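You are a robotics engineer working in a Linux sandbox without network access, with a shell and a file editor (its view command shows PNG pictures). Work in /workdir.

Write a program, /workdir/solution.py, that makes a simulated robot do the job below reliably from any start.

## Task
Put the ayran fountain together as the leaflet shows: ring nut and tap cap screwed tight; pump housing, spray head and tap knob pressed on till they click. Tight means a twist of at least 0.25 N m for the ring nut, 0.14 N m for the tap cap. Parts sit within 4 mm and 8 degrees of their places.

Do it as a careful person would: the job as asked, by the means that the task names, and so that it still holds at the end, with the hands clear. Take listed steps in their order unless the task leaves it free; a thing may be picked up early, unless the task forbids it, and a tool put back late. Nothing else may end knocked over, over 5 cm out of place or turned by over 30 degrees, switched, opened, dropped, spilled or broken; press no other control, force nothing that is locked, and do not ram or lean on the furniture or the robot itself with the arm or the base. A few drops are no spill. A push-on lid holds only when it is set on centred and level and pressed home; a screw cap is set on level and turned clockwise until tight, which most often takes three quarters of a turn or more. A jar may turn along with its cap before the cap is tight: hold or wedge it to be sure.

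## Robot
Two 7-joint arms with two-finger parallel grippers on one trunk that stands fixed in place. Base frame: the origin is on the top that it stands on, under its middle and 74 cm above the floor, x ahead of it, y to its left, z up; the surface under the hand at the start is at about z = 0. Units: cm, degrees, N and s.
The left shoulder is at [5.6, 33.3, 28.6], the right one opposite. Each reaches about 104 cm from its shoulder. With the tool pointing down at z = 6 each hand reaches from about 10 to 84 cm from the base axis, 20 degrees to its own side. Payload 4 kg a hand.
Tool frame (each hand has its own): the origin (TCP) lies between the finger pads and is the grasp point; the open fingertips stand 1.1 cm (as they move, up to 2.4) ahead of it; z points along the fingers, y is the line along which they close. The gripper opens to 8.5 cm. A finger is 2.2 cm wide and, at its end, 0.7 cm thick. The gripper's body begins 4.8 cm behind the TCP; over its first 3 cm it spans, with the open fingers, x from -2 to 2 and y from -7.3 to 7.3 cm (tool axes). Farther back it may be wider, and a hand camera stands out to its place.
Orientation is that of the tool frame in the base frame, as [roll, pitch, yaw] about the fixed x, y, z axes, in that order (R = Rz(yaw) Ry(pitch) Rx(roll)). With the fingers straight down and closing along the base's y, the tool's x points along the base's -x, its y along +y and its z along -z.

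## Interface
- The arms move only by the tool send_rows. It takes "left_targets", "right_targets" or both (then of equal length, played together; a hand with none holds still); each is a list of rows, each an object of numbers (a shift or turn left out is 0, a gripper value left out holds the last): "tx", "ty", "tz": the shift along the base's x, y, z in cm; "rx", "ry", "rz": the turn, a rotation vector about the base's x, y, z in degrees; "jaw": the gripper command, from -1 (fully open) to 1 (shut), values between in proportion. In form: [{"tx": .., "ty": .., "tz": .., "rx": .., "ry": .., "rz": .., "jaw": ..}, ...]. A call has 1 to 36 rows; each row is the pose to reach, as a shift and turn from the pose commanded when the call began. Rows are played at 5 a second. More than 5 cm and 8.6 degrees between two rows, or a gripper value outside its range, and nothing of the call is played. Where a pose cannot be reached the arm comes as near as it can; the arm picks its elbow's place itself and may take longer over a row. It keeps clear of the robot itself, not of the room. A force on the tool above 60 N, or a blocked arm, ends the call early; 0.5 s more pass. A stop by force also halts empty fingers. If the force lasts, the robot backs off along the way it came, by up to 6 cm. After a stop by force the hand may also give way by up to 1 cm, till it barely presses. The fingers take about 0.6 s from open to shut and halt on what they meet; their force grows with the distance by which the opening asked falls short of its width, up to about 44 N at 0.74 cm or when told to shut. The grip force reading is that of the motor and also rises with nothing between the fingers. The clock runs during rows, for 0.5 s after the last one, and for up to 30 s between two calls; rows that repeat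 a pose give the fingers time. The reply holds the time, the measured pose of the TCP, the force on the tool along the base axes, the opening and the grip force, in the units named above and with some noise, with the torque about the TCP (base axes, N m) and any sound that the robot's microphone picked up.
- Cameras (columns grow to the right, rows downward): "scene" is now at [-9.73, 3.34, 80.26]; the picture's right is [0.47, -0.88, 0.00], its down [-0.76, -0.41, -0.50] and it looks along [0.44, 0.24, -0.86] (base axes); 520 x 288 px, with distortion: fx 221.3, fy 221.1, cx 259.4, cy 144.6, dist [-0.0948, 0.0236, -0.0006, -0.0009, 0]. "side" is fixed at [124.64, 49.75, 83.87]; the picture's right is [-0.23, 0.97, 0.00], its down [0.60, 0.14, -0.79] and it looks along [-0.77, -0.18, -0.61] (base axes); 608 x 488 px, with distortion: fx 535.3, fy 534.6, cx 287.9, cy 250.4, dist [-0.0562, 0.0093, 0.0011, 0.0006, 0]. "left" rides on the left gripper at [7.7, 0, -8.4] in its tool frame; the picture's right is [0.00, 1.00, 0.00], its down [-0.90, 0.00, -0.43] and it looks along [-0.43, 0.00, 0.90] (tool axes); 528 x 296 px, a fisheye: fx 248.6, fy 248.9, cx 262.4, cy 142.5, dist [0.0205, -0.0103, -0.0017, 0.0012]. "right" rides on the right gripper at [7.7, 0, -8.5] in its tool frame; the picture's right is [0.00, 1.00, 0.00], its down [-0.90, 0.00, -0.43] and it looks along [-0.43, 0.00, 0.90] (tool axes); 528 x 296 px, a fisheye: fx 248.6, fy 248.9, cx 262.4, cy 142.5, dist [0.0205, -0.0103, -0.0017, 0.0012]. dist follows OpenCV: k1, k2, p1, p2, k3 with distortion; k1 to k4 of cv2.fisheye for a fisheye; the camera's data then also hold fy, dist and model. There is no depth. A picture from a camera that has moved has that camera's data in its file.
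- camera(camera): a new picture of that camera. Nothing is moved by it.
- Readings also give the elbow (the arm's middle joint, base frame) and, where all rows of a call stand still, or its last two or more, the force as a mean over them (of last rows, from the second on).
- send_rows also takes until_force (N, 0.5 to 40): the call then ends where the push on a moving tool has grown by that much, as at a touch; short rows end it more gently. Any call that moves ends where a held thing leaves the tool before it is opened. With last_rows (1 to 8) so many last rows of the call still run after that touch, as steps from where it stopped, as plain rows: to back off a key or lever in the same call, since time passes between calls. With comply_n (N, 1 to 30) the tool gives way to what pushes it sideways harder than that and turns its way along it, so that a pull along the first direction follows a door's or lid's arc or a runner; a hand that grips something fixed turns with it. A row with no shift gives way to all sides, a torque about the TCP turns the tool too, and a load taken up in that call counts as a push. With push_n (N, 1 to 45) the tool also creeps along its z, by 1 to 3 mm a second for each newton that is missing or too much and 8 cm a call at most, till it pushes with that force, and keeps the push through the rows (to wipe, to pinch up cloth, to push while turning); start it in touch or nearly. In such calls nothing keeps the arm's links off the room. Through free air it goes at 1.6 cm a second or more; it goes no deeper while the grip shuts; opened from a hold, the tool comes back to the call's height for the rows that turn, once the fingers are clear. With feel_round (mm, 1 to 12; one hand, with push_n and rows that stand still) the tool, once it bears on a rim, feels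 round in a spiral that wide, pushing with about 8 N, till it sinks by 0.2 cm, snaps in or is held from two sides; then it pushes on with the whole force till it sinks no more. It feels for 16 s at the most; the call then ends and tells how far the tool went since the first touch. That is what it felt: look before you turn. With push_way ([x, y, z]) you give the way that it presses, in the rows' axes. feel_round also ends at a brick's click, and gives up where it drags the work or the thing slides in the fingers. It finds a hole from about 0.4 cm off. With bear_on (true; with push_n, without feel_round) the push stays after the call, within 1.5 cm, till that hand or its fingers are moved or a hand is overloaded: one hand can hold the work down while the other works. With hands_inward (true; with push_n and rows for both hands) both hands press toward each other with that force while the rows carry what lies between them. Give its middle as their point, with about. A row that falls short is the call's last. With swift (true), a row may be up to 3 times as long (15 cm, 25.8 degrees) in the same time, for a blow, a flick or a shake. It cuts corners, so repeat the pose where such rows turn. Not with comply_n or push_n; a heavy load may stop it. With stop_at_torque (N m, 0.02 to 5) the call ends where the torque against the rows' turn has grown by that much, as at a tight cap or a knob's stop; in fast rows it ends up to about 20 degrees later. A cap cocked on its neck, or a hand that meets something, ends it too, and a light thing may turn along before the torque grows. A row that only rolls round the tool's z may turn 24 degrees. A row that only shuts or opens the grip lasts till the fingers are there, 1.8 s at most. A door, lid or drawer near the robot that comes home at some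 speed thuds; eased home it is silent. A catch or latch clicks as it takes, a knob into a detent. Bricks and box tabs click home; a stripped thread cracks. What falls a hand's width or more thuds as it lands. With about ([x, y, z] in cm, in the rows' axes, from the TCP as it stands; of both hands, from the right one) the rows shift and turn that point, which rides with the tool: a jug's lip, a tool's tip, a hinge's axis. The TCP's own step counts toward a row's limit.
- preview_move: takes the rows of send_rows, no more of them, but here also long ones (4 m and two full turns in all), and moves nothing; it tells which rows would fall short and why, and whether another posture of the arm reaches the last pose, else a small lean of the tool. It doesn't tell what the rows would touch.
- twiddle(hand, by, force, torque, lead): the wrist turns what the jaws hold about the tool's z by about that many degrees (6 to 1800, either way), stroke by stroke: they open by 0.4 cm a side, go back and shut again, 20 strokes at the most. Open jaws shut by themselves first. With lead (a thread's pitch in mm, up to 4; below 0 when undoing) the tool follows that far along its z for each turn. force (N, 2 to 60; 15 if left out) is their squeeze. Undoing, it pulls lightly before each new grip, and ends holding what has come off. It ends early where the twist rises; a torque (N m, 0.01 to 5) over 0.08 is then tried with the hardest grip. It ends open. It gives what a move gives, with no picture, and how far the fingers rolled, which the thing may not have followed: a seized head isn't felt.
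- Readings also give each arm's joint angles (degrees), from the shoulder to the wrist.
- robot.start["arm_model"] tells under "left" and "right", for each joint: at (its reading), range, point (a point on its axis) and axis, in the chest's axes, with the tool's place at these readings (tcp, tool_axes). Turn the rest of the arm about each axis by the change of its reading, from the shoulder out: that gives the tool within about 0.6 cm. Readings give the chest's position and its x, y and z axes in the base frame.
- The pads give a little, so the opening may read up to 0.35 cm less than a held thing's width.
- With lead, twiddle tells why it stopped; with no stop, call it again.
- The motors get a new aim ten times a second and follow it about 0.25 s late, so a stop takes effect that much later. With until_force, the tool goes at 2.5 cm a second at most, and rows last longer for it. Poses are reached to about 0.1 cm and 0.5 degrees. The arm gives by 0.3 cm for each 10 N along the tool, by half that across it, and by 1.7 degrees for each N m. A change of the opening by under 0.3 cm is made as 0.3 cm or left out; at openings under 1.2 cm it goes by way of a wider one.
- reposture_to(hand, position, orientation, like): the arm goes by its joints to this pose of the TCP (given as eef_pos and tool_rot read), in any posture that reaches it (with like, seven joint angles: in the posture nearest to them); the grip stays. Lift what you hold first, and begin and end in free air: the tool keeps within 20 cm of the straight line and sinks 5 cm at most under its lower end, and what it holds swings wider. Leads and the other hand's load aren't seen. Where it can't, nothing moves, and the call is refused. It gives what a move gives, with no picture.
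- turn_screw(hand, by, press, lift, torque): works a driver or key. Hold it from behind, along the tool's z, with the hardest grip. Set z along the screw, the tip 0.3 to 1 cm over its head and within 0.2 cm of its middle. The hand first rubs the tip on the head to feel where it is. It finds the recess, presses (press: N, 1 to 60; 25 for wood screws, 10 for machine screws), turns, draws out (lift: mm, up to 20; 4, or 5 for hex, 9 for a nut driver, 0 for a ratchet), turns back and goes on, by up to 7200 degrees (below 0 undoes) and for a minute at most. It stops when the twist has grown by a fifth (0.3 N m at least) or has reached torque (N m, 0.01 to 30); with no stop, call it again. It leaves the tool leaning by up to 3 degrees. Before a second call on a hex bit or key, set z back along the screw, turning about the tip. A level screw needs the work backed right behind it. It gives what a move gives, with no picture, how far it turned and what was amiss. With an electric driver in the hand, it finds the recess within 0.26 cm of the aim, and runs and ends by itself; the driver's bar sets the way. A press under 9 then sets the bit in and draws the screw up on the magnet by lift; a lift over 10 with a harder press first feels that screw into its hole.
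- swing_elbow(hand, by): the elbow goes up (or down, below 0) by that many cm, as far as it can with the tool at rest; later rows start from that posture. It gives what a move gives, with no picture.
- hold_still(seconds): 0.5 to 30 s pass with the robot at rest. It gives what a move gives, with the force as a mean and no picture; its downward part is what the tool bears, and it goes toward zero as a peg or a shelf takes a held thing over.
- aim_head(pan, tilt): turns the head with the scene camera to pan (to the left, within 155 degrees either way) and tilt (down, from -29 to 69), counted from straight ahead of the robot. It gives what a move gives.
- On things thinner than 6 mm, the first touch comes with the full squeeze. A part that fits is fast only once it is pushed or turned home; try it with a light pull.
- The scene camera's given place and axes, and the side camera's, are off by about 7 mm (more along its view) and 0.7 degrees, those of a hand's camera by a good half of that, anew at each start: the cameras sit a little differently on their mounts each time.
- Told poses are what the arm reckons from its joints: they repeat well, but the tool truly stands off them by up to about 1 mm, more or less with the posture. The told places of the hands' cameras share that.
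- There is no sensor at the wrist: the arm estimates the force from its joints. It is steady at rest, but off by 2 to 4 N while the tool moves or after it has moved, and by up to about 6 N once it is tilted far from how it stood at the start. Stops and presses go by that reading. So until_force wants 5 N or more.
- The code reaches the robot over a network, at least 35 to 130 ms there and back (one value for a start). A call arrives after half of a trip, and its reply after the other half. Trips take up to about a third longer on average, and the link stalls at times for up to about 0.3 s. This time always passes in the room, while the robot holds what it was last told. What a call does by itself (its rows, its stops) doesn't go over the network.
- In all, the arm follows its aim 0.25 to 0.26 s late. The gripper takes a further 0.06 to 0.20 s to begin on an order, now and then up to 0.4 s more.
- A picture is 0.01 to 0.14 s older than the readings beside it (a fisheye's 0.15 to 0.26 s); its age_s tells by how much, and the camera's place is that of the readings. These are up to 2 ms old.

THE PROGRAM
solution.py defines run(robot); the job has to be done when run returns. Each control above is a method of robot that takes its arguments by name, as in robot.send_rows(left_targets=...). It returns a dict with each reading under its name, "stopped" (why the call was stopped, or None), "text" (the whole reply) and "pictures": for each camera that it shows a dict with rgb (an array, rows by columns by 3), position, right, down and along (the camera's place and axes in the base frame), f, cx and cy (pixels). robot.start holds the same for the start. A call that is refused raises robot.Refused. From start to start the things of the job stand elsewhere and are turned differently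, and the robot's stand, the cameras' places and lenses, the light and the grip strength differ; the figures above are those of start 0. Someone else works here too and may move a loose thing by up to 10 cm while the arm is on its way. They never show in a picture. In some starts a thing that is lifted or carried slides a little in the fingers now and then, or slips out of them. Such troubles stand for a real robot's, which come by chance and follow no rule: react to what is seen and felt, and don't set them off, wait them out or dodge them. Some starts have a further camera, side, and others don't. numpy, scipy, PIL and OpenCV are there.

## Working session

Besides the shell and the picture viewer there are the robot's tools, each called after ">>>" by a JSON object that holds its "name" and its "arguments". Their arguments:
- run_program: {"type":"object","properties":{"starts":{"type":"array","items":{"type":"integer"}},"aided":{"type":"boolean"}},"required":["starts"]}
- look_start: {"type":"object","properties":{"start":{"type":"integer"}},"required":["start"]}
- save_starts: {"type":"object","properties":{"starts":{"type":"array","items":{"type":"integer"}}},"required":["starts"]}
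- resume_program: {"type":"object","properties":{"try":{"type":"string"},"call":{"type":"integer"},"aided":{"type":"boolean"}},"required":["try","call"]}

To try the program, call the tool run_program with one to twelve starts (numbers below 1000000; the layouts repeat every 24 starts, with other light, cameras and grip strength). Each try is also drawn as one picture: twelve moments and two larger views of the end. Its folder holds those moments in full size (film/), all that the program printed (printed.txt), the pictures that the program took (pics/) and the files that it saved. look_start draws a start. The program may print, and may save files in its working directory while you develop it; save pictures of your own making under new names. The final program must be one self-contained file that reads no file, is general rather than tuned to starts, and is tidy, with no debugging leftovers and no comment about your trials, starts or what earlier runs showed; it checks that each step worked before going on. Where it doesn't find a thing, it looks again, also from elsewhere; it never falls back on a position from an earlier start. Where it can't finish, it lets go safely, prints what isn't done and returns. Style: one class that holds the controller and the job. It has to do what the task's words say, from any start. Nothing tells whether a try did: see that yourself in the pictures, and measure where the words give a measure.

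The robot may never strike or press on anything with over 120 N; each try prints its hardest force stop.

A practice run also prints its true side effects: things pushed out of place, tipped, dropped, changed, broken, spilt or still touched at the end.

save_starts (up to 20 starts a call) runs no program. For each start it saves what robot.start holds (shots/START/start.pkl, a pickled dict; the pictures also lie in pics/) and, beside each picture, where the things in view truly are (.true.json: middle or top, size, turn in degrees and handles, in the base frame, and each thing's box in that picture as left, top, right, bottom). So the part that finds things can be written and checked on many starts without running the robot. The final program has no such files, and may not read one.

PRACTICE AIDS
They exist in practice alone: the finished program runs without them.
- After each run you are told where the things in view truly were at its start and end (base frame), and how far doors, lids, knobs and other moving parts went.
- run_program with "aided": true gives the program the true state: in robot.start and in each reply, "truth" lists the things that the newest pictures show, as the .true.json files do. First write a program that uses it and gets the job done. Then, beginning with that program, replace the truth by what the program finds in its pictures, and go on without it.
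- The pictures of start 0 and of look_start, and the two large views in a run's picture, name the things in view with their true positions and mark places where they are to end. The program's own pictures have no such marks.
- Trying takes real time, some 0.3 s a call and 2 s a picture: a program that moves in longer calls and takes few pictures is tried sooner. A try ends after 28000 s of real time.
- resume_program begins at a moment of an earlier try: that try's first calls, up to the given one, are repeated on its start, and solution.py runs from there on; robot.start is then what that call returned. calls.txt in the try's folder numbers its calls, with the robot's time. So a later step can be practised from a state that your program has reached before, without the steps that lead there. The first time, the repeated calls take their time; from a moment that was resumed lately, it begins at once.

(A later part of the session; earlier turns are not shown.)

View /workdir/runs/066_start375/film.png

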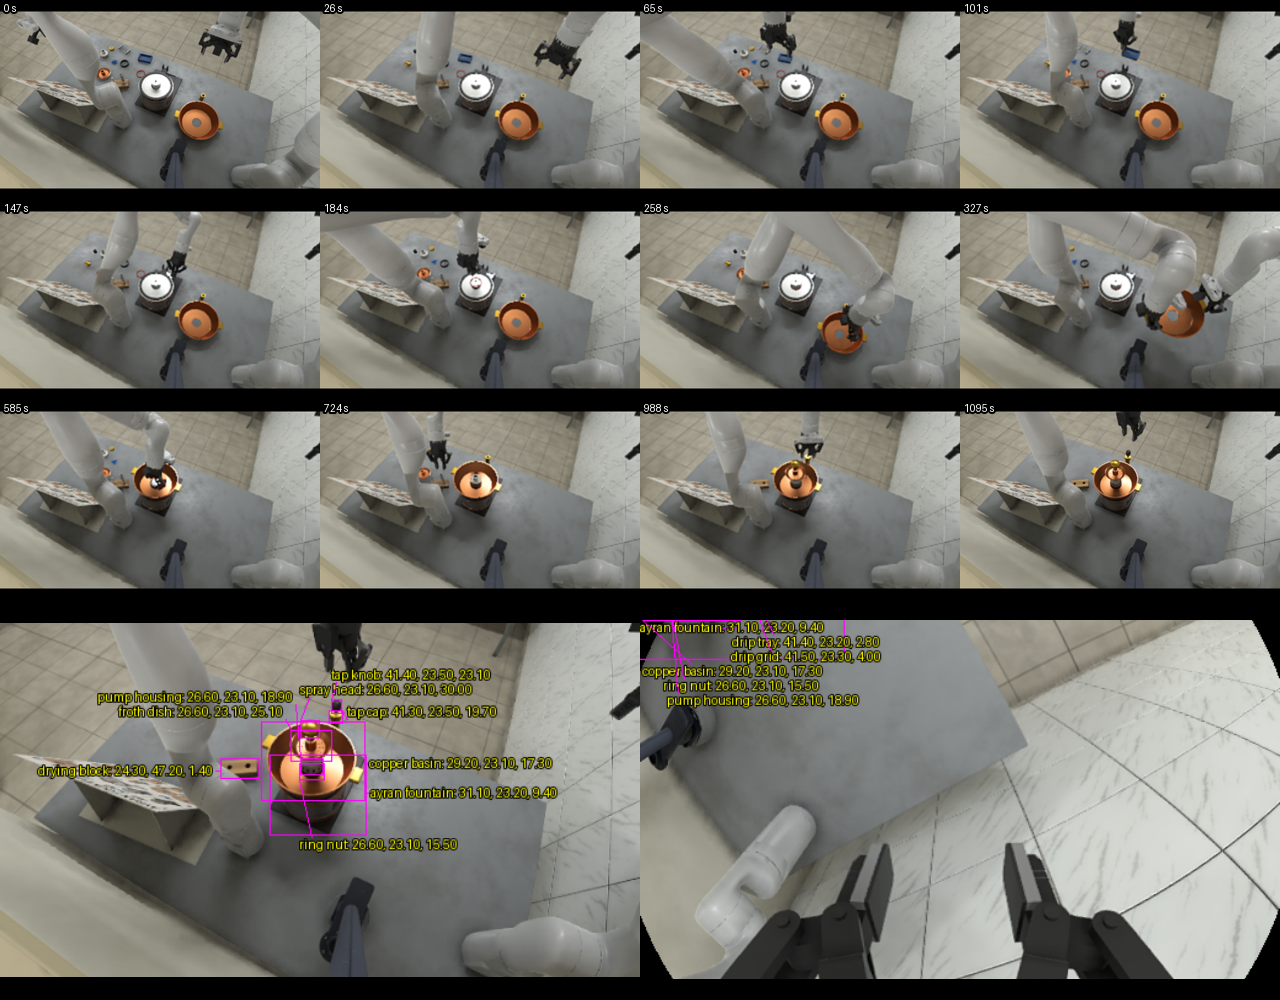

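```bash
cd /workdir; cat dev/sheet.py; cat dev/off.py; ls runs/066_start375/pics | head -60
```

```text
import cv2, numpy as np, json, glob, sys
run,t0,t1=sys.argv[1],float(sys.argv[2]),float(sys.argv[3]); zmax=float(sys.argv[4]) if len(sys.argv)>4 else 99; every=int(sys.argv[5]) if len(sys.argv)>5 else 1
calls=[l.split() for l in open(f'/workdir/runs/{run}/calls.txt') if l[0].isdigit()]
cams=[c for c in calls if c[3]=='camera']
fs=sorted(glob.glob(f'/workdir/runs/{run}/pics/*_left.png'),key=lambda f:int(f.split('/')[-1].split('_')[0]))[1:]
sel=[(c,f,json.load(open(f[:-3]+'json'))) for c,f in zip(cams,fs) if t0<float(c[1])<t1]
sel=[s for s in sel if s[2]['position'][2]<zmax][::every][:30]
ims=[]
for c,f,j in sel:
    im=cv2.resize(cv2.imread(f),(320,180),interpolation=cv2.INTER_AREA); cv2.putText(im,f"{f.split('/')[-1].split('_')[0]} c{c[0]} {float(c[1]):.0f}s {[round(x) for x in j['position']]}",(3,12),0,0.45,(0,255,255),1); ims.append(im)
while len(ims)%5: ims.append(ims[0]*0)
cv2.imwrite('/workdir/tmp/m.png',np.vstack([np.hstack(ims[i:i+5]) for i in range(0,len(ims),5)]))
import sys, glob, pickle, time, importlib
import numpy as np, cv2
np.set_printoptions(suppress=True, linewidth=160)
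import os
def build(extra=()):
    parts = ['a_head', 'b_class', 'c_vision', 'd_find', 'e_motion', 'f_job']
    src = ''
    for p in parts:
        f = f'/workdir/{os.environ.get("SRC", "src")}/{p}.py'
        if os.path.exists(f): src += open(f).read()
    return src
exec(compile(build(), 'built', 'exec'))
NAMES = {'fountain': 'ayran fountain', 'tray': 'drip tray', 'grid': 'drip grid', 'gasket': 'basin gasket', 'basin': 'copper basin', 'impeller': 'impeller', 'riser': 'riser tube', 'dish': 'froth dish', 'piston': 'tap piston', 'nut': 'ring nut', 'housing': 'pump housing', 'head': 'spray head', 'cap': 'tap cap', 'knob': 'tap knob', 'block': 'drying block'}
def true_pose(T, n):
    t = T.get(NAMES[n])
    if t is None: return None
    f = t['yaw'] - 90 if n != 'block' else t['yaw'] - 90
    c = np.array([*t['centre'][:2], t['foot_top_z'][0]]) - heading(f) * {'fountain': 4.5, 'basin': 2.7}.get(n, 0)
    return pose(c, f)
class Fake:
    start = {}
    class Refused(Exception): pass
def job():
    return FountainJob(Fake())
def mount_of(x):
    m = np.eye(4); m[:3, :3] = Rotation.from_rotvec(x[3:6], degrees=True).as_matrix(); m[:3, 3] = x[:3]; return m
def load(j, pat):
    o = []
    for f in sorted(glob.glob(f'/workdir/runs/{pat}*.pkl')):
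        p = pickle.load(open(f, 'rb'))
        if 'tcp' not in p: continue
        H = pose(p['tcp'], *p['rpy'][::-1]) @ pose(pitch=180)
        if 'mount' in p: j.mount = p['mount']
        v = j.view_of(p, H, p['width']); v.d = p; v.rgb = p['rgb']; v.name = f.split('/')[-1][:-4]; v.run = f.split('/')[-2]; o.append(v)
    return o
def overlay(j, v, n, F, half=None, size=300, gain=1, dots=True, solids=None, centre=None, label=''):
    pts, px, nr = j.edges_in(v, n, F, solids)
    allp = j.project(v, into_base(F, outline(solids or SHAPES[n], into_frame(F, j.eye(v)), 0.3)[:, :3]))
    u = (allp.min(0) + allp.max(0)) / 2 if centre is None else j.project(v, into_base(F, centre))
    half = half or (allp.max(0) - allp.min(0)).max() / 2 + 8
    sc = size / 2 / half; x0, y0 = u - half
    im = cv2.warpAffine(v.rgb[..., ::-1].copy(), np.array([[sc, 0, -x0 * sc], [0, sc, -y0 * sc]]), (size, size), flags=cv2.INTER_CUBIC)
    if gain != 1: im = (255 * (im / 255.) ** (1 / gain)).astype(np.uint8)
    if dots:
        for q in (px - [x0, y0]) * sc: cv2.circle(im, (int(round(q[0] * 4)), int(round(q[1] * 4))), 4, (0, 255, 0), -1, cv2.LINE_AA, 2)
    cv2.putText(im, label or v.name[1:].replace('_left', ''), (3, 11), 0, 0.38, (0, 255, 255), 1)
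    return im
def save(ims, cols, f='/workdir/tmp/m.png'):
    ims = list(ims); H = max(i.shape[0] for i in ims); W = max(i.shape[1] for i in ims)
    ims = [cv2.copyMakeBorder(i, 0, H - i.shape[0], 0, W - i.shape[1], 0) for i in ims]
    while len(ims) % cols: ims.append(np.zeros_like(ims[0]))
    cv2.imwrite(f, np.vstack([np.hstack(ims[r:r + cols]) for r in range(0, len(ims), cols)]))
import json
def pics(j, run, numbers=None, width=8.5):
    p0 = pickle.load(open(sorted(glob.glob('/workdir/runs/062_start344/p0*.pkl'))[0], 'rb'))
    C = np.eye(4); C[:3] = np.transpose([p0[k] for k in ('right', 'down', 'along', 'position')])
    rel = np.linalg.inv(C) @ pose(p0['tcp'], *p0['rpy'][::-1]) @ pose(pitch=180)
    o = []
    for f in sorted(glob.glob(f'/workdir/runs/{run}/pics/*_left.json'), key=lambda f: int(f.split('/')[-1].split('_')[0])):
        n = int(f.split('/')[-1].split('_')[0])
        if n == 0 or (numbers is not None and n not in numbers): continue
        p = json.load(open(f)); p['rgb'] = cv2.imread(f[:-4] + 'png')[..., ::-1].copy()
        C = np.eye(4); C[:3] = np.transpose([p[k] for k in ('right', 'down', 'along', 'position')])
        H = C @ rel; H[:3, :3] = Rotation.from_matrix(H[:3, :3]).as_matrix()
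        v = j.view_of(p, H, width); v.rgb = p['rgb']; v.name = f'p{n}'; v.n = n; o.append(v)
    return o
def surveyed(run):
    j = job(); V = pics(j, run, range(70))
    high = [v for v in V if abs(v.hand[2, 3] - 36) < 0.5][:8]; close = [v for v in V[len(high):len(high) + 6] if 24 < v.hand[2, 3] < 34]
    feeds = iter([close]); j.tour = lambda hands: next(feeds)
    j.learn_table_colour(high); j.find(['fountain'], high); j.circle_fountain(high)
    j.find([n for n in BLOTS if n not in RODS and n != 'fountain'], high)
    j.homes = np.array([f[:3, 3] for n, f in j.things.items() if n not in RODS]); j.hindmost = j.homes[:, 0].min()
    return j, high
000_left.json
000_left.png
000_right.json
000_right.png
000_scene.json
000_scene.png
000_side.json
000_side.png
006_left.json
006_left.png
009_left.json
009_left.png
011_left.json
011_left.png
016_left.json
016_left.png
023_left.json
023_left.png
025_left.json
025_left.png
030_left.json
030_left.png
035_left.json
035_left.png
040_left.json
040_left.png
043_left.json
043_left.png
045_left.json
045_left.png
048_left.json
048_left.png
050_left.json
050_left.png
053_left.json
053_left.png
056_left.json
056_left.png
060_left.json
060_left.png
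068_left.json
068_left.png
076_left.json
076_left.png
080_left.json
080_left.png
085_left.json
085_left.png
094_left.json
094_left.png
105_left.json
105_left.png
111_left.json
111_left.png
116_left.json
116_left.png
123_left.json
123_left.png
137_left.json
137_left.png
```

```bash
cd /workdir; cat src/c_vision.py; cat src/e_motion.py; cat src/b_class.py
```

```text
    # ------------------------------------------------------------------ pictures

    def view_of(self, picture, hand, width):
        view = SimpleNamespace(hand=hand, camera=np.eye(4), lens=picture['dist'],
                               focal=np.array([picture['f'], picture['fy']]), middle=np.array([picture['cx'], picture['cy']]))
        view.camera[:3] = np.transpose([picture['right'], picture['down'], picture['along'], picture['position']])
        rgb = cv2.GaussianBlur(picture['rgb'].astype(np.float32), (0, 0), 0.5) + 8
        view.light = np.log(rgb)
        level = cv2.GaussianBlur(rgb.mean(2, keepdims=True), (0, 0), 5)[..., None] + 8
        dx, dy = (cv2.Sobel(rgb, cv2.CV_32F, *order, scale=1 / 8) / level for order in ((1, 0), (0, 1)))
        view.slopes = np.dstack([(dx * dx).mean(2), (dx * dy).mean(2), (dy * dy).mean(2)])
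        rows, columns = np.indices(view.light.shape[:2])
        view.free = (np.hypot(columns - view.middle[0], rows - view.middle[1]) < 255).astype(np.float32)
        view.free[[0, 1, -2, -1]] = 0
        spheres = hand_spheres(width)
        spheres = spheres[spheres[:, 2] < 6]
        centres = into_base(hand, spheres[:, :3])
        sizes = view.focal[0] * spheres[:, 3] / np.linalg.norm(centres - self.eye(view), axis=1)
        for pixel, size in zip(self.project(view, centres), sizes):
            cv2.circle(view.free, tuple(int(p) for p in pixel), int(size) + 3, 0, -1)
        return view

    def eye(self, view):
        return (view.camera @ self.mount)[:3, 3]

    def project(self, view, points, mount=None):
        """The fisheye picture's pixels of points in the base frame."""
        seen = into_frame(view.camera @ (self.mount if mount is None else mount), points)
        aside = np.hypot(seen[..., 0], seen[..., 1]) + 1e-9
        angle = np.arctan2(aside, seen[..., 2])
        spread = angle * np.polyval([*view.lens[3::-1], 1], np.minimum(angle, 1.3) ** 2) / aside
        return seen[..., :2] * spread[..., None] * view.focal + view.middle

    def in_sight(self, view, name, points):
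        """Which points of a thing lie in a view, clear of the fingers and of the other things."""
        keep = sample(view.free, self.project(view, points)[None])[0] > 0.9 if len(points) else np.zeros(0, bool)
        for other, place in [*self.things.items(), *([(self.held.name, view.hand @ self.held.grasp)] if self.held else [])]:
            if other == name or not keep.any():
                continue
            shown, eye = into_frame(place, points[keep]), into_frame(place, self.eye(view))
            middle, steps = shown.mean(0), np.arange(0.1, min(np.linalg.norm(eye - shown, axis=1).min(), 32), 0.3)
            sight = middle + np.outer(steps, eye - middle) / np.linalg.norm(eye - middle)
            near = gap(SHAPES[other], sight) < np.linalg.norm(shown - middle, axis=1).max()
            if near.any():
                keep[keep] = unhidden(SHAPES[other], shown, eye, steps[near])
        return keep

    def edges_in(self, view, name, frame, solids=None):
        """A thing's edges that a view should show: points in its own frame, pixels, and normals in the picture."""
        eye = into_frame(frame, self.eye(view))
        solids = solids or SHAPES[name]
        edges = outline(solids, eye, np.linalg.norm(eye - solids[-1].z1 * UP) / 70)
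        points = into_base(frame, edges[:, :3])
        pixels = self.project(view, points)
        keep = self.in_sight(view, name, points)
        along = self.project(view, into_base(frame, edges[:, :3] + 0.01 * edges[:, 3:])) - pixels
        normals = along[:, ::-1] * [1, -1] / (np.linalg.norm(along, axis=1, keepdims=True) + 1e-9)
        return edges[keep, :3], pixels[keep], normals[keep]

    @staticmethod
    def contrast(view, pixels, normals):
        """How strongly the picture changes along the normals, and across them."""
        xx, xy, yy = np.moveaxis(sample(view.slopes, pixels), -1, 0)
        x, y = normals[..., 0], normals[..., 1]
        along = np.maximum(xx * x * x + 2 * xy * x * y + yy * y * y, 0)
        return np.sqrt(along), np.sqrt(np.maximum(xx + yy - along, 0))

    def best_shift(self, view, pixels, normals, roam):
        """The shift, of up to roam pixels, that lays expected edges best on the picture's, and how well."""
        steps = np.linspace(-roam, roam, 2 * min(int(roam), 12) + 1)
        shifts = np.stack(np.meshgrid(steps, steps), -1).reshape(-1, 2)
        along, across = self.contrast(view, pixels[:, None] + shifts, normals[:, None])
        clear = np.maximum(along - across - 0.006, 0)
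        scores = (clear / (clear + 0.04)).sum(0) / (len(pixels) + 10) * (1 - 0.1 * (shifts ** 2).sum(1) / roam ** 2)
        return shifts[scores.argmax()], scores.max()

    def nearest_edges(self, view, pixels, normals, reach):
        """For each expected edge point, how far along its normal the picture has an edge, and how clearly."""
        offsets = np.arange(-reach - 1, reach + 1.1, 0.5)
        along, across = self.contrast(view, pixels[:, None] + normals[:, None] * offsets[:, None], normals[:, None])
        before, here, after = along[:, :-2], along[:, 1:-1], along[:, 2:]
        clear = np.maximum(here - across[:, 1:-1] - 0.006, 0)
        peaks = ((here >= before) & (here > after)) * clear / (clear + 0.025)
        best = np.arange(len(pixels)), (peaks * np.exp(-0.5 * (offsets[1:-1] / reach) ** 2)).argmax(1)
        nudge = (before - after)[best] / np.minimum((before - 2 * here + after)[best], -1e-9) / 4
        return offsets[1:-1][best[1]] + np.clip(nudge, -0.5, 0.5), peaks[best]

    def fit(self, name, views, placing, slack, roam=0.0, solids=None):
        """Lays a thing's edges on those in the views, which may be off by roam cm at first.

        placing(x) gives the thing's pose and the camera's mount for the unknowns x, which are expected
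        to lie within slack of 0. Returns x and the share of the thing's edges that the views bear out.
        """
        x, slack, support = np.zeros(len(slack)), np.array(slack, float), 0.0
        for reach in (3.0, 2.5, 1.5, 1.5):
            matches, (frame, mount) = [], placing(x)
            for view in views:
                points, _, normals = self.edges_in(view, name, frame, solids)
                if len(points) < 8:
                    continue
                pixels = self.project(view, into_base(frame, points), mount)
                if roam:
                    scale = view.focal[0] / np.linalg.norm(self.eye(view) - into_base(frame, points.mean(0)))
                    pixels += self.best_shift(view, pixels, normals, roam * scale)[0]
                offsets, weights = self.nearest_edges(view, pixels, normals, reach)
                matches.append((view, points, normals, (pixels * normals).sum(1) + offsets, weights))
            if not matches:
                return x, 0.0

            def misses(trial):
                frame, mount = placing(trial)
                return np.concatenate([(self.project(view, into_base(frame, points), mount) * normals).sum(1) - found
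                                       for view, points, normals, found, _ in matches])

            weights = np.concatenate([match[-1] for match in matches])
            x = least_squares(lambda trial: np.r_[misses(trial) * weights, 0.3 * trial / slack], x, x_scale=slack,
                              loss='soft_l1' if roam else 'cauchy', f_scale=reach / 4, max_nfev=10).x
            support, roam = np.mean(ramp(weights, 0.1, 0.4) * ramp(abs(misses(x)), 1.6, 0.8)), 0.0
        return x, support

    def settle(self, name, frame, views, roam=1.0, solids=None):
        """Where, near this pose and at its height, a thing stands in the views, and how well they bear it out."""
        def moved(x):
            return pose([x[0], x[1], 0]) @ frame @ pose(yaw=x[2] * (name in TURNS))
        x, support = self.fit(name, views, lambda x: (moved(x), self.mount), (2, 2, 10), roam, solids)
        return moved(x), support

    def calibrate(self, views):
        """Finds how the camera sits on the hand, and the fountain's place, from views all round the fountain."""
        fountain, mount = self.things['fountain'], self.mount

        def placing(x):
            return fountain @ pose([x[0], x[1], 0], x[2]), mount @ pose(x[3:6], *x[6:])
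        x, support = self.fit('fountain', views, placing, (2, 2, 5, 0.5, 0.5, 0.5, 0.5, 0.5, 0.5), roam=1.6)
        self.things['fountain'], self.mount = placing(x)
        return support


    # ------------------------------------------------------------------ moving

    def call(self, control, **arguments):
        reply = getattr(self.robot, control)(**arguments)
        self.now = {**self.now, **reply}
        self.heard += str(reply.get('heard', ''))
        if 'left the tool' in (reply['stopped'] or ''):
            raise RuntimeError('it slipped out of the fingers')
        return reply

    def hand(self, side='left'):
        return pose(self.now[f'{side}_eef_pos'], *self.now[f'{side}_tool_rot'][::-1]) @ pose(pitch=180)

    def here(self, side='left'):
        return stance(self.hand(side), side, self.now[f'{side}_joint angles'])

    def look(self):
        picture = self.call('camera', camera='left')['pictures']['left']
        return self.view_of(picture, self.hand(), self.now['left_width'])

    @staticmethod
    def rows(start, frames, width=None):
        turns = Rotation.from_matrix(frames[:, :3, :3] @ start[:3, :3].T).as_rotvec(degrees=True)
        jaw = {} if width is None else {'jaw': 1 - 2 * width / WIDE}
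        return [dict(zip(('tx', 'ty', 'tz', 'rx', 'ry', 'rz'), row), **jaw)
                for row in np.c_[frames[:, :3, 3] - start[:3, 3], turns].tolist()]

    def follow(self, frames, side='left', width=None, touch=None):
        """Takes a hand through poses. With touch (N) it stops at that push and returns True."""
        options, size = ({'until_force': touch}, 36) if touch else ({}, 20 if max(map(tilt_of, frames)) < 20 else 7)
        frames = frames if touch else np.concatenate([frames, frames[[-1, -1]]])
        for piece in np.array_split(frames, -(-len(frames) // size)):
            stopped = self.call('send_rows', **{f'{side}_targets': self.rows(self.hand(side), piece, width)}, **options)['stopped']
            if stopped and touch:
                return True
            if stopped or apart(self.hand(side), piece[-1]) > 1.5:
                raise RuntimeError(f'the {side} hand did not get where it was sent')
            if self.now[f'{side}_elbow'][2] < (SHOULDER + upper_arm(piece[-1], side))[2] - 2:  # it sinks as a leaning hand turns
                self.call('swing_elbow', hand=side, by=30)
        return False

    def glide(self, goal, step=2.0, side='left', **options):
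        """Moves a hand in a straight line, by step cm a row."""
        return self.follow(paced([[self.here(side), stance(goal, side)]], step), side, **options)

    def set_jaws(self, width, sides=('left',), by_way_of=()):
        rows = [{'jaw': float(np.clip(1 - 2 * opening / WIDE, -1, 1))} for opening in (*by_way_of, *[width] * 4)]
        self.call('send_rows', **{f'{side}_targets': rows for side in sides})

    def gaps(self, hands, spheres, skip=()):
        """For each pose of a hand, the distance from each of its spheres to what stands around."""
        points = spread_over(hands, spheres[:, :3])
        table = np.where(spheres[:, 3] > 0.5, points[..., 2], np.inf)  # fingertips and loads may come down to it
        return np.min([self.room(points, skip), gap(LEAFLET, points - [self.hindmost, 0, 0]), table], 0) - spheres[:, 3]

    @staticmethod
    def bulk(width, name=None, grasp=None):
        """The spheres that cover a hand and the part that it holds."""
        load = into_base(grasp, skin(name)) if name else np.empty((0, 3))
        return np.vstack([hand_spheres(width), np.c_[load, np.zeros(len(load))]])

    def burden(self, hands, side):
        """How hard poses of a hand are on its arm: near the joints' limits, or with the upper arm close over the riser."""
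        if 'riser' not in self.placed:
            return strain(hands, side)
        top = into_base(self.things['riser'], 12 * UP) - SHOULDER * [1, SIDES[side], 1]
        return strain(hands, side) + np.maximum(10 - np.linalg.norm(np.cross(top, upper_arm(hands, side)), axis=-1) / UPPER_ARM, 0) ** 2

    def awkwardness(self, hands, spheres, side='left', skip=(), backs=(0, 3, 7, 12)):
        """How hard each pose is to come to along the hand's z, for what stands around and for the joints."""
        crowding = [np.exp(-self.gaps(hands @ pose(back * UP), spheres, skip) / 0.35).sum(1) for back in backs]
        burdens = [self.burden(hands @ pose(back * UP), side) for back in (0, backs[-1])]
        return np.sum(crowding + burdens, 0) + (joints(hands, side)[:, 6] / 400) ** 2

    def brink(self, frames):
        """How near poses are to the table's edges, which may lie just beyond the things that stood on it; 0 well inside."""
        (x, y), low, high = frames[:, :2, 3].T, self.homes.min(0), self.homes.max(0)
        return (np.maximum([x - high[0] + 10, y - high[1] + 5, low[1] - y], 0) ** 2).sum(0) / 100

    def travel(self, goal, side='left', width=None):
        """Takes a hand to a pose by the shortest way that keeps well clear of everything, and its load over the table."""
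        start, end = self.here(side), stance(goal, side)
        spheres = self.bulk(max(width or 0, self.now[f'{side}_width']), *(self.held.name, self.held.grasp) if self.held else ())
        far, height, ways = np.linalg.norm((end - start)[:2]) > 6, CARRY if self.held else CLEAR, []
        for leave, arrive, bulge in product((0, 4, 9, 15, 22, 30), (0, 4, 9, 15, 22, 30), (-0.1, 0, 0.35) + (-0.2,) * bool(self.held)):
            middle = arc(backed(start, leave), backed(end, arrive), bulge, side)
            legs = [[start, middle[0]]] * (leave > 0) + [middle] + [[middle[-1], end]] * (arrive > 0)
            lows = [into_base(pose(place[:3], *place[3:]), spheres[:, :3])[:, 2].min() for place in middle[[0, -1]]]
            hands = paced(legs, 1.5)
            risk = 2 * self.brink(hands @ self.held.grasp).sum() if self.held else 0
            ways.append((len(hands) + risk + 3 * far * np.maximum(height - np.array(lows), 0).sum(), hands, legs))
        best, best_cost = None, np.inf
        for cost, hands, legs in sorted(ways, key=lambda way: way[0]):
            if cost >= best_cost:
                break
            cost += (100 * np.exp(-self.gaps(hands, spheres).min(1) / 0.6) + 5 * self.burden(hands, side)).sum()
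            if cost < best_cost:
                best, best_cost = legs, cost
        self.note('travel', side, end.round(1), 'cost', round(best_cost), 'gap', self.gaps(paced(best, 1.5), spheres).min().round(1))
        tight = self.gaps(paced(best, 1.5), spheres).min() < 0
        if self.follow(paced(best, 3.0 if self.held else 4.5), side, width, touch=15 if tight else None):
            raise RuntimeError(f'the {side} hand met something on its way')
        if abs(self.now[f'{side}_joint angles'][2]) > 20 and self.gaps(goal[None], spheres).min() > 3:
            self.raise_elbow(goal, side)

    def raise_elbow(self, goal, side):
        """Brings the elbow, which drifts aside on long ways, back up."""
        try:
            self.call('reposture_to', hand=side, position=goal[:3, 3].tolist(), like=joints(goal, side).tolist(),
                      orientation=angles(goal @ pose(pitch=180))[::-1].tolist())
        except self.robot.Refused:
            return
        self.glide(goal, side=side)

    def look_from(self, goal, width=None):
        self.travel(goal, width=width)
        return self.look()

    def tour(self, hands):
        """The views from those of these poses that the left hand can take with ease."""
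        easy = self.awkwardness(np.array(hands), hand_spheres(WIDE), backs=(0,)) < 2
        return [self.look_from(hand, WIDE) for hand in np.array(hands)[easy]]

    def overlook(self, points):
        """The views from high over the table at these rows of [x, y, yaw]."""
        return self.tour([pose((x, y, 36), yaw) for x, y, yaw in points])


class FountainJob:
    """The controller and the job. A step that fails raises a RuntimeError that says what went wrong."""

    def __init__(self, robot):
        self.robot = robot
        self.now = robot.start    # the latest readings
        self.heard = ''           # the sounds since the last part was taken
        self.mount = np.eye(4)    # how the left camera sits off its told place
        self.table = np.zeros(3)  # the table's colour, as in a view's light
        self.things = {}          # name: pose, of all that is not in the hand
        self.homes = []           # the points of the table at which things stood at the start
        self.hindmost = 0.0       # the x of the hindmost of those, or of a part that has strayed behind them
        self.placed = []          # the parts that are on the fountain
        self.held = None          # the gripped part: name, grip, the pose it came from, the hands' poses there, its pose in the left hand
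        self.dice = np.random.default_rng(0)  # varies the choice among equally good grips on a fallen part
        self.unsure = False       # whether something has gone wrong since things were last seen
```

```bash
cd /workdir; python - <<'E'
import cv2, numpy as np
ims=[cv2.resize(cv2.imread(f'runs/066_start375/pics/{n:03d}_left.png'),(792,444),interpolation=cv2.INTER_CUBIC) for n in (56,60,68,76,80,85,94,105)]
for n,im in zip((56,60,68,76,80,85,94,105),ims): cv2.putText(im,str(n),(5,20),0,0.7,(0,255,255),2)
cv2.imwrite('tmp/m.png',np.vstack([np.hstack(ims[i:i+2]) for i in range(0,8,2)]))
E
cat src/d_find.py
```

```text
    # ------------------------------------------------------------------ finding things

    def learn_table_colour(self, views):
        points = TABLE[40:-50:5, 45:-55:5]
        lights = np.vstack([sample(view.light, pixels)[sample(view.free, pixels) > 0.9]
                            for view in views for pixels in [self.project(view, points)]])
        self.table = np.median(lights, 0)

    def likeness(self, view, colour):
        """How much each pixel looks like a colour, from 0 to 1."""
        light = view.light - self.table
        value, red, yellow = light.max(2), light[..., 0] - light[..., 1], light[..., 1] - light[..., 2]
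        chroma = np.hypot(red, yellow)
        if colour in HUES:
            hue, leeway = HUES[colour]
            off = abs((np.degrees(np.arctan2(yellow, red)) - hue + 180) % 360 - 180)
            return ramp(chroma, 0.15, 0.33) * ramp(off, leeway + 6, leeway)
        if colour == 'striped':
            busy = cv2.blur(np.sqrt(view.slopes[..., 0] + view.slopes[..., 2]), (3, 3))
            return ramp(chroma, 0.3, 0.15) * ramp(cv2.morphologyEx(busy, cv2.MORPH_OPEN, np.ones((9, 9))), 0.012, 0.04)
        if colour == 'shiny':
            disc = cv2.getStructuringElement(cv2.MORPH_ELLIPSE, (int(2.8 * view.focal[0] / self.eye(view)[2]) | 1,) * 2)
            bright, warm = (cv2.morphologyEx(image, cv2.MORPH_TOPHAT, disc) for image in (light.mean(2), cv2.blur(red + yellow, (3, 3))))
            return ramp(chroma, 0.35, 0.2) * np.maximum(ramp(bright, 0.05, 0.3), ramp(warm, 0.04, 0.16))
        return ramp(chroma, 0.35, 0.2) * (ramp(value, 0.2, 0.55) if colour == 'white' else ramp(value, 0.15, -0.6))

    def ground(self, points):
        """Where things let go at these points come down: on the table, on the fountain's top or in the basin."""
        radius, level = DECKS[self.landmark()]
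        on_deck = np.linalg.norm((points - self.things['fountain'][:3, 3])[..., :2], axis=-1, keepdims=True) < radius
        return points * [1, 1, 0] + on_deck * level * UP

    def in_the_open(self, name, frame):
        """A guess at a part's pose, moved out of what stands on the table there, since it can at most lean on that."""
        if name not in FALLS or name in RODS or frame[2, 3] > 10:
            return frame
        shifts = np.mgrid[-3:3.1:0.25, -3:3.1:0.25, 0:1].reshape(3, -1).T
        rooms = self.room(middle_of(name, frame) * [1, 1, 0] + 3.5 * UP + shifts, (name,))
        return pose(shifts[(np.minimum(rooms, 1) - np.linalg.norm(shifts, axis=1) / 2).argmax()]) @ frame

    def near_leaflet(self, points):
        """How likely it is, from 0 to 1, that what seems to lie at these points is only drawn on the leaflet."""
        return ramp(gap(LEAFLET, points * [1, 1, 0] + [-self.hindmost, 0, 10]), 0, -9)

    def spots(self, name, views, lost):
        """Places at a thing's level that have its colour and size, the likeliest first, with their scores."""
        blot = BLOTS[name]
        places = self.ground(TABLE) if lost and name in FALLS else TABLE + (STEPS[name].home if name in self.placed else 0) * UP
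        reach = int((blot.outer + 1.2) / CELL)
        radius = CELL * np.hypot(*np.mgrid[-reach:reach + 1, -reach:reach + 1])
        inside = (radius >= blot.hole) & (radius <= blot.inner)
        around = (radius < blot.hole - 0.4) | ((radius >= blot.outer) & (radius <= blot.outer + 1.2))
        total, weight = 0.0, 0.0
        for view in views:
            points = places + blot.height * UP
            pixels, rays = self.project(view, points), self.eye(view) - points
            free = sample(view.free, pixels)
            match = sample(self.likeness(view, blot.colour), pixels) * free
            (seen_in, seen_around), (hits_in, hits_around) = (
                [cv2.filter2D(image, -1, mask / mask.sum()) for mask in (inside, around)] for image in (free, match))
            worth = (seen_in > 0.6) * (seen_around > 0.3) * (rays[..., 2] / np.linalg.norm(rays, axis=-1)) ** 6
            total += worth * (hits_in / (seen_in + 0.02) - hits_around / (seen_around + 0.02))
            weight += worth
        scores = total / (weight + 0.02)
        scores *= 1 - 0.8 * self.near_leaflet(TABLE)
        peaks = np.argwhere((scores == cv2.dilate(scores, np.ones((9, 9)))) & (scores > 0.12))
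        return sorted(((places[row, column], scores[row, column]) for row, column in peaks), key=lambda spot: -spot[1])

    def best_views(self, name, frame, views, count):
        """The views that show most of a thing, and from near."""
        def worth(view):
            ray = self.eye(view) - frame[:3, 3]
            edges = outline(SHAPES[name], into_frame(frame, self.eye(view)), np.linalg.norm(ray) / 70)
            return len(self.edges_in(view, name, frame)[0]) / (len(edges) + 1) * (ray[2] / np.linalg.norm(ray)) ** 2
        rated = sorted(((worth(view), index) for index, view in enumerate(views)), reverse=True)
        return [views[index] for rating, index in rated[:count] if rating > 0.2]

    def match(self, name, frame, views, roam, solids=None):
        """How well a thing's edges lie on those in the views, if it may be off this pose by roam cm."""
        return sum(self.best_shift(view, pixels, normals, roam * view.focal[0] / np.linalg.norm(self.eye(view) - frame[:3, 3]))[1]
                   for view in views for _, pixels, normals in [self.edges_in(view, name, frame, solids)] if len(pixels)) / len(views)

    def lie(self, name, spot, views, tilts, loose=False):
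        """The pose near a spot, at any turn and one of these tilts, that the views bear out best, and how well.

        With loose the thing may also be on top of another, or lean on it at about such a tilt.
        """
        roam, column = 2.5 if name in RODS else 1.0, np.linspace(spot, spot + 4 * UP, 41)
        floors = [spot, *column[self.room(column, self.group(name)) < 0.01][-1:]] if loose else [spot]
        starts, fits = [], []
        for floor, tilt in product(floors, tilts):
            frames = pose(floor, np.arange(0, *(TURNS.get(name, (1, 1)) if tilt % 180 == 0 else (360, 20)))) @ resting(name, tilt)
            matches = np.array([self.match(name, frame, views[:2], roam) for frame in frames])
            peaks = np.flatnonzero(matches >= np.maximum(np.roll(matches, 1), np.roll(matches, -1)))
            peaks = peaks[np.argsort(-matches[peaks])[:4 if name == 'fountain' else 2]]
            starts += zip(matches[peaks], frames[peaks])
            fits += [self.refine(name, frame, views, roam, False) for frame in frames[peaks] if tilt in rests_of(name)]
        if loose and name not in RODS:
            level = [fit[1] for fit in fits]
            for _, start in sorted(starts, key=lambda start: -start[0])[:8]:
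                evidence, frame, support = self.refine(name, start, views, roam, True)
                fits.append((evidence, next((other for other in level if alike(name, frame, other)), frame), support))
        self.note('      lie', [(round(tilt_of(fit[1])), round(float(middle_of(name, fit[1])[2]), 1), round(float(fit[2]), 2), round(fit[0])) for fit in sorted(fits, key=lambda f: f[0])[:-5:-1]])
        return max(fits, key=lambda fit: fit[0])[1:]

    def refine(self, name, frame, views, roam, leaning):
        """Fits a pose to the views, on its level or leaning any way. Returns the evidence for it, the pose and its support."""
        def moved(x):
            middle = middle_of(name, frame)
            return pose(middle + [x[0], x[1], x[3] if leaning else 0], x[2], *x[4:]) @ pose(-middle) @ frame
        for shift in (roam + 0.5, 0.5, 0.3)[:2 + leaning]:
            x, support = self.fit(name, views, lambda x: (moved(x), self.mount), (2, 2, 10, 1, 10, 10)[:3 + 3 * leaning], shift)
            frame = moved(x)
        points, count = into_base(frame, skin(name)), sum(len(self.edges_in(view, name, frame)[0]) for view in views)
        afloat, sunk = min(self.room(points, self.group(name)).min(), points[:, 2].min()), -points[:, 2].min()
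        doubt = 0.03 + 0.4 * max(afloat - 0.3, sunk - 0.2, 0) if leaning else 0
        return (support - doubt - 0.4) * count, frame, support * ramp(count, 0, 70)

    def plausible(self, name, frame, views):
        """Whether a part in this pose is clear of the other things and has its own colour in the views."""
        points = into_base(frame, skin(name))
        tints = [sample(cv2.dilate(self.likeness(view, BLOTS[name].colour), np.ones((5, 5))), self.project(view, points)[None])[0]
                 [self.in_sight(view, name, points)] for view in views]
        return self.room(points, (name,)).min() > -0.5 and np.concatenate([*tints, [0]]).mean() > 0.4

    def breed(self, cost, rows, spread, steps):
        """The least cost, and its row, that comes of varying the best of these rows by ever smaller steps."""
        for step in steps:
            costs = cost(rows)
            best = rows[np.argsort(costs)[:10]]
            rows = np.vstack([best, np.resize(best, (250, len(spread))) + self.dice.normal(0, step, (250, len(spread))) * spread])
        return costs.min(), rows[0]

    def lay(self, name, spot, views):
        """The pose near a spot in which a rod, flat or leaning, best covers a gleam in the views, and how well it does."""
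        length, rest, tilts = top_of(name, np.eye(4)), rests_of(name)[1], np.arange(50, 131)
        levels = [spot[2] + middle_of(name, resting(name, tilt))[2] for tilt in tilts]
        along, aside = np.mgrid[-0.8:length + 1:0.3, -2:2.1:0.2]
        inside = np.any([(along > s.z0) & (along < s.z1) & (abs(aside) < s.r0 - 0.05) for s in SHAPES[name]], 0)
        near = cv2.dilate(inside.astype(np.uint8), np.ones((7, 7))) > 0
        along, aside, inside = along[near, None] - length / 2, aside[near, None], inside[near]
        gleams = [self.likeness(view, 'shiny') * view.free for view in views]

        def axis(rows, places):  # rows of [x, y, yaw, tilt]
            middles = np.c_[rows[:, :2], np.interp(rows[:, 3], tilts, levels)]
            return middles[:, None] + places * pose(yaw=rows[:, 2], pitch=rows[:, 3])[:, None, :3, 2]

        def cover(rows, view):
            points = axis(rows, along)
            across = np.cross(points[:, -1:] - points[:, :1], self.eye(view) - points[:, :1])
            return points + aside * across / np.linalg.norm(across, axis=-1, keepdims=True)

        def misfit(rows):
            rows[:, 3] = np.where(abs(rows[:, 3] - rest) < 2, rest, np.clip(rows[:, 3], tilts[0], tilts[-1]))
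            weights = seen * np.where(inside, 1 / ((seen * inside).sum() + 30), -1 / ((seen * ~inside).sum() + 30))
            covered = sum(sample(gleam, self.project(view, cover(rows, view))) @ weight for view, gleam, weight in zip(views, gleams, weights))
            room = self.room(axis(rows, np.linspace(-length / 2, length / 2, 9)[:, None]), (name,)).min(1)
            return 0.3 * ramp(room, 0.2, -0.3) + (rows[:, 3] != rest) * (0.02 + 0.2 * ramp(room, 1.3, 2.0)) - covered
        seen, spread, fits = np.ones((len(views), len(inside))), (1, 1, 8, 10), []
        rows = self.dice.normal([*spot[:2], 0, rest], [1.5, 1.5, 360, 10], (2500, 4))
        x, y, yaw, tilt = rough = self.breed(misfit, rows, spread, (0.8, 0.6, 0.4, 0.3))[1]
        seen = np.array([self.in_sight(view, name, cover(rough[None], view)[0]) for view in views])
        thick = SHAPES[name][0]
        for back, turn in ((0, 0), (0, 180), (length - thick.z0 - thick.z1, 180)):  # turned about its middle, or its thick part
            rows = [(*([x, y, 0] - back * heading(yaw))[:2], yaw + turn, slope) for slope in (abs(turn - tilt), rest)]
            cost, row = self.breed(misfit, np.array(rows), spread, (0.4, 0.3, 0.2, 0.15, 0.1, 0.06, 0.04))
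            frame = pose((*row[:2], spot[2]), row[2]) @ resting(name, round(row[3]))
            fits.append((self.match(name, frame, views, 0.5, [thick]), cost, frame))
        self.note('      lie', [(round(tilt_of(fit[2])), round(angles(fit[2])[0]), round(float(-fit[1]), 3), round(float(fit[0]), 2)) for fit in fits])
        edges, cost, frame = max(fits, key=lambda fit: fit[0] - fit[1])
        return frame, ramp(edges, 0, 0.14) * ramp(cost, 0, -0.83)

    def search(self, name, views, last=None, tried=()):
        """The poses at which the views seem to show a thing, the likeliest first.

        A lost thing is likelier near the point where it was last, and may have fallen over or onto another.
        Places already tried are left out.
        """
        lost = last is not None
        skip = [*self.group(name), *(other for other in BLOTS if lost and BLOTS[other].colour != BLOTS[name].colour)]
        spots = [(score / (1 + np.linalg.norm((spot - last)[:2]) / 20) if lost else score, spot) for spot, score in self.spots(name, views, lost)
                 if self.room(spot + np.outer((0.5, 1.5, 5), UP), skip).min() > (0.2 if lost else 0.7 * BLOTS[name].inner)
                 and all(np.linalg.norm((spot - place)[:2]) > 1.5 for place in tried)]
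        spots, found = sorted(spots, key=lambda entry: -entry[0])[:10 if lost else 16], []
        for (score, spot), (next_score, _) in zip(spots, [*spots[1:], (0.02 if lost else 0.12, None)]):
            shown = self.best_views(name, pose(spot), views, 3)
            if not shown:
                frame, support = None, 0.0
            elif name in RODS:
                frame, support = self.lay(name, spot, shown)
            else:
                frame, support = self.lie(name, spot, shown, rests_of(name) if lost else (0,))
            self.note('   cand', name, spot[:2].round(1), round(score, 2), round(support, 2))
            if support > (0.2 if lost else 0.35):
                found = sorted([*found, (score * support, frame)], key=lambda entry: entry[0])
            while found and found[-1][0] > next_score:
                yield found.pop()[1]

    def room(self, points, skip=()):
        """The distance from points to the robot's stand or the nearest of the known things."""
        gaps = [gap(SHAPES[name], into_frame(frame, points)) for name, frame in self.things.items() if name not in skip]
        return np.min([gap(ROBOT, points), *gaps], 0)

    def landmark(self):
        """The thing that shows best where the fountain stands."""
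        return 'basin' if 'basin' in self.placed else 'fountain'

    def group(self, name):
        """A thing and all that moves with it."""
        if name == self.landmark():
            return 'fountain', *self.placed
        return name, *(rod for rod in RODS if name == 'block' and rod in self.things and rod not in self.placed)

    def enter(self, name, frame):
        """Notes where a thing is now, with all that moves with it."""
        shift = frame @ np.linalg.inv(self.things.setdefault(name, frame))
        self.things.update({other: shift @ self.things[other] for other in self.group(name)})

    def stock_block(self, views):
        """Places the riser and the piston, which is the white one, in the drying block's holes."""
        holes = self.things['block'] @ HOLES
        stems = holes[:, None, :3, 3] + np.outer(np.linspace(3, 7.5, 10), UP)
        whiteness = sum((sample(self.likeness(view, 'white'), pixels) * sample(view.free, pixels)).mean(1)
                        for view in self.best_views('block', self.things['block'], views, 4) for pixels in [self.project(view, stems)])
        self.note('   whiteness', whiteness)
        for name, hole in zip(RODS, holes[np.argsort(whiteness)]):
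            if name not in self.placed:
                self.things[name] = hole

    def find(self, names, views):
        """Enters those of these things that the views show upright on the table, and returns the others."""
        missing = []
        for name in names:
            frame = self.things.get(name)
            frame = frame if frame is None else self.sighted(name, frame, self.best_views(name, frame, views, 3))
            frame = next(self.search(name, views), None) if frame is None else frame
            if frame is None:
                missing.append(name)
                continue
            self.enter(name, frame)
            if name == 'block':
                self.stock_block(views)
        return missing

    def note(self, *words):
        pass
```

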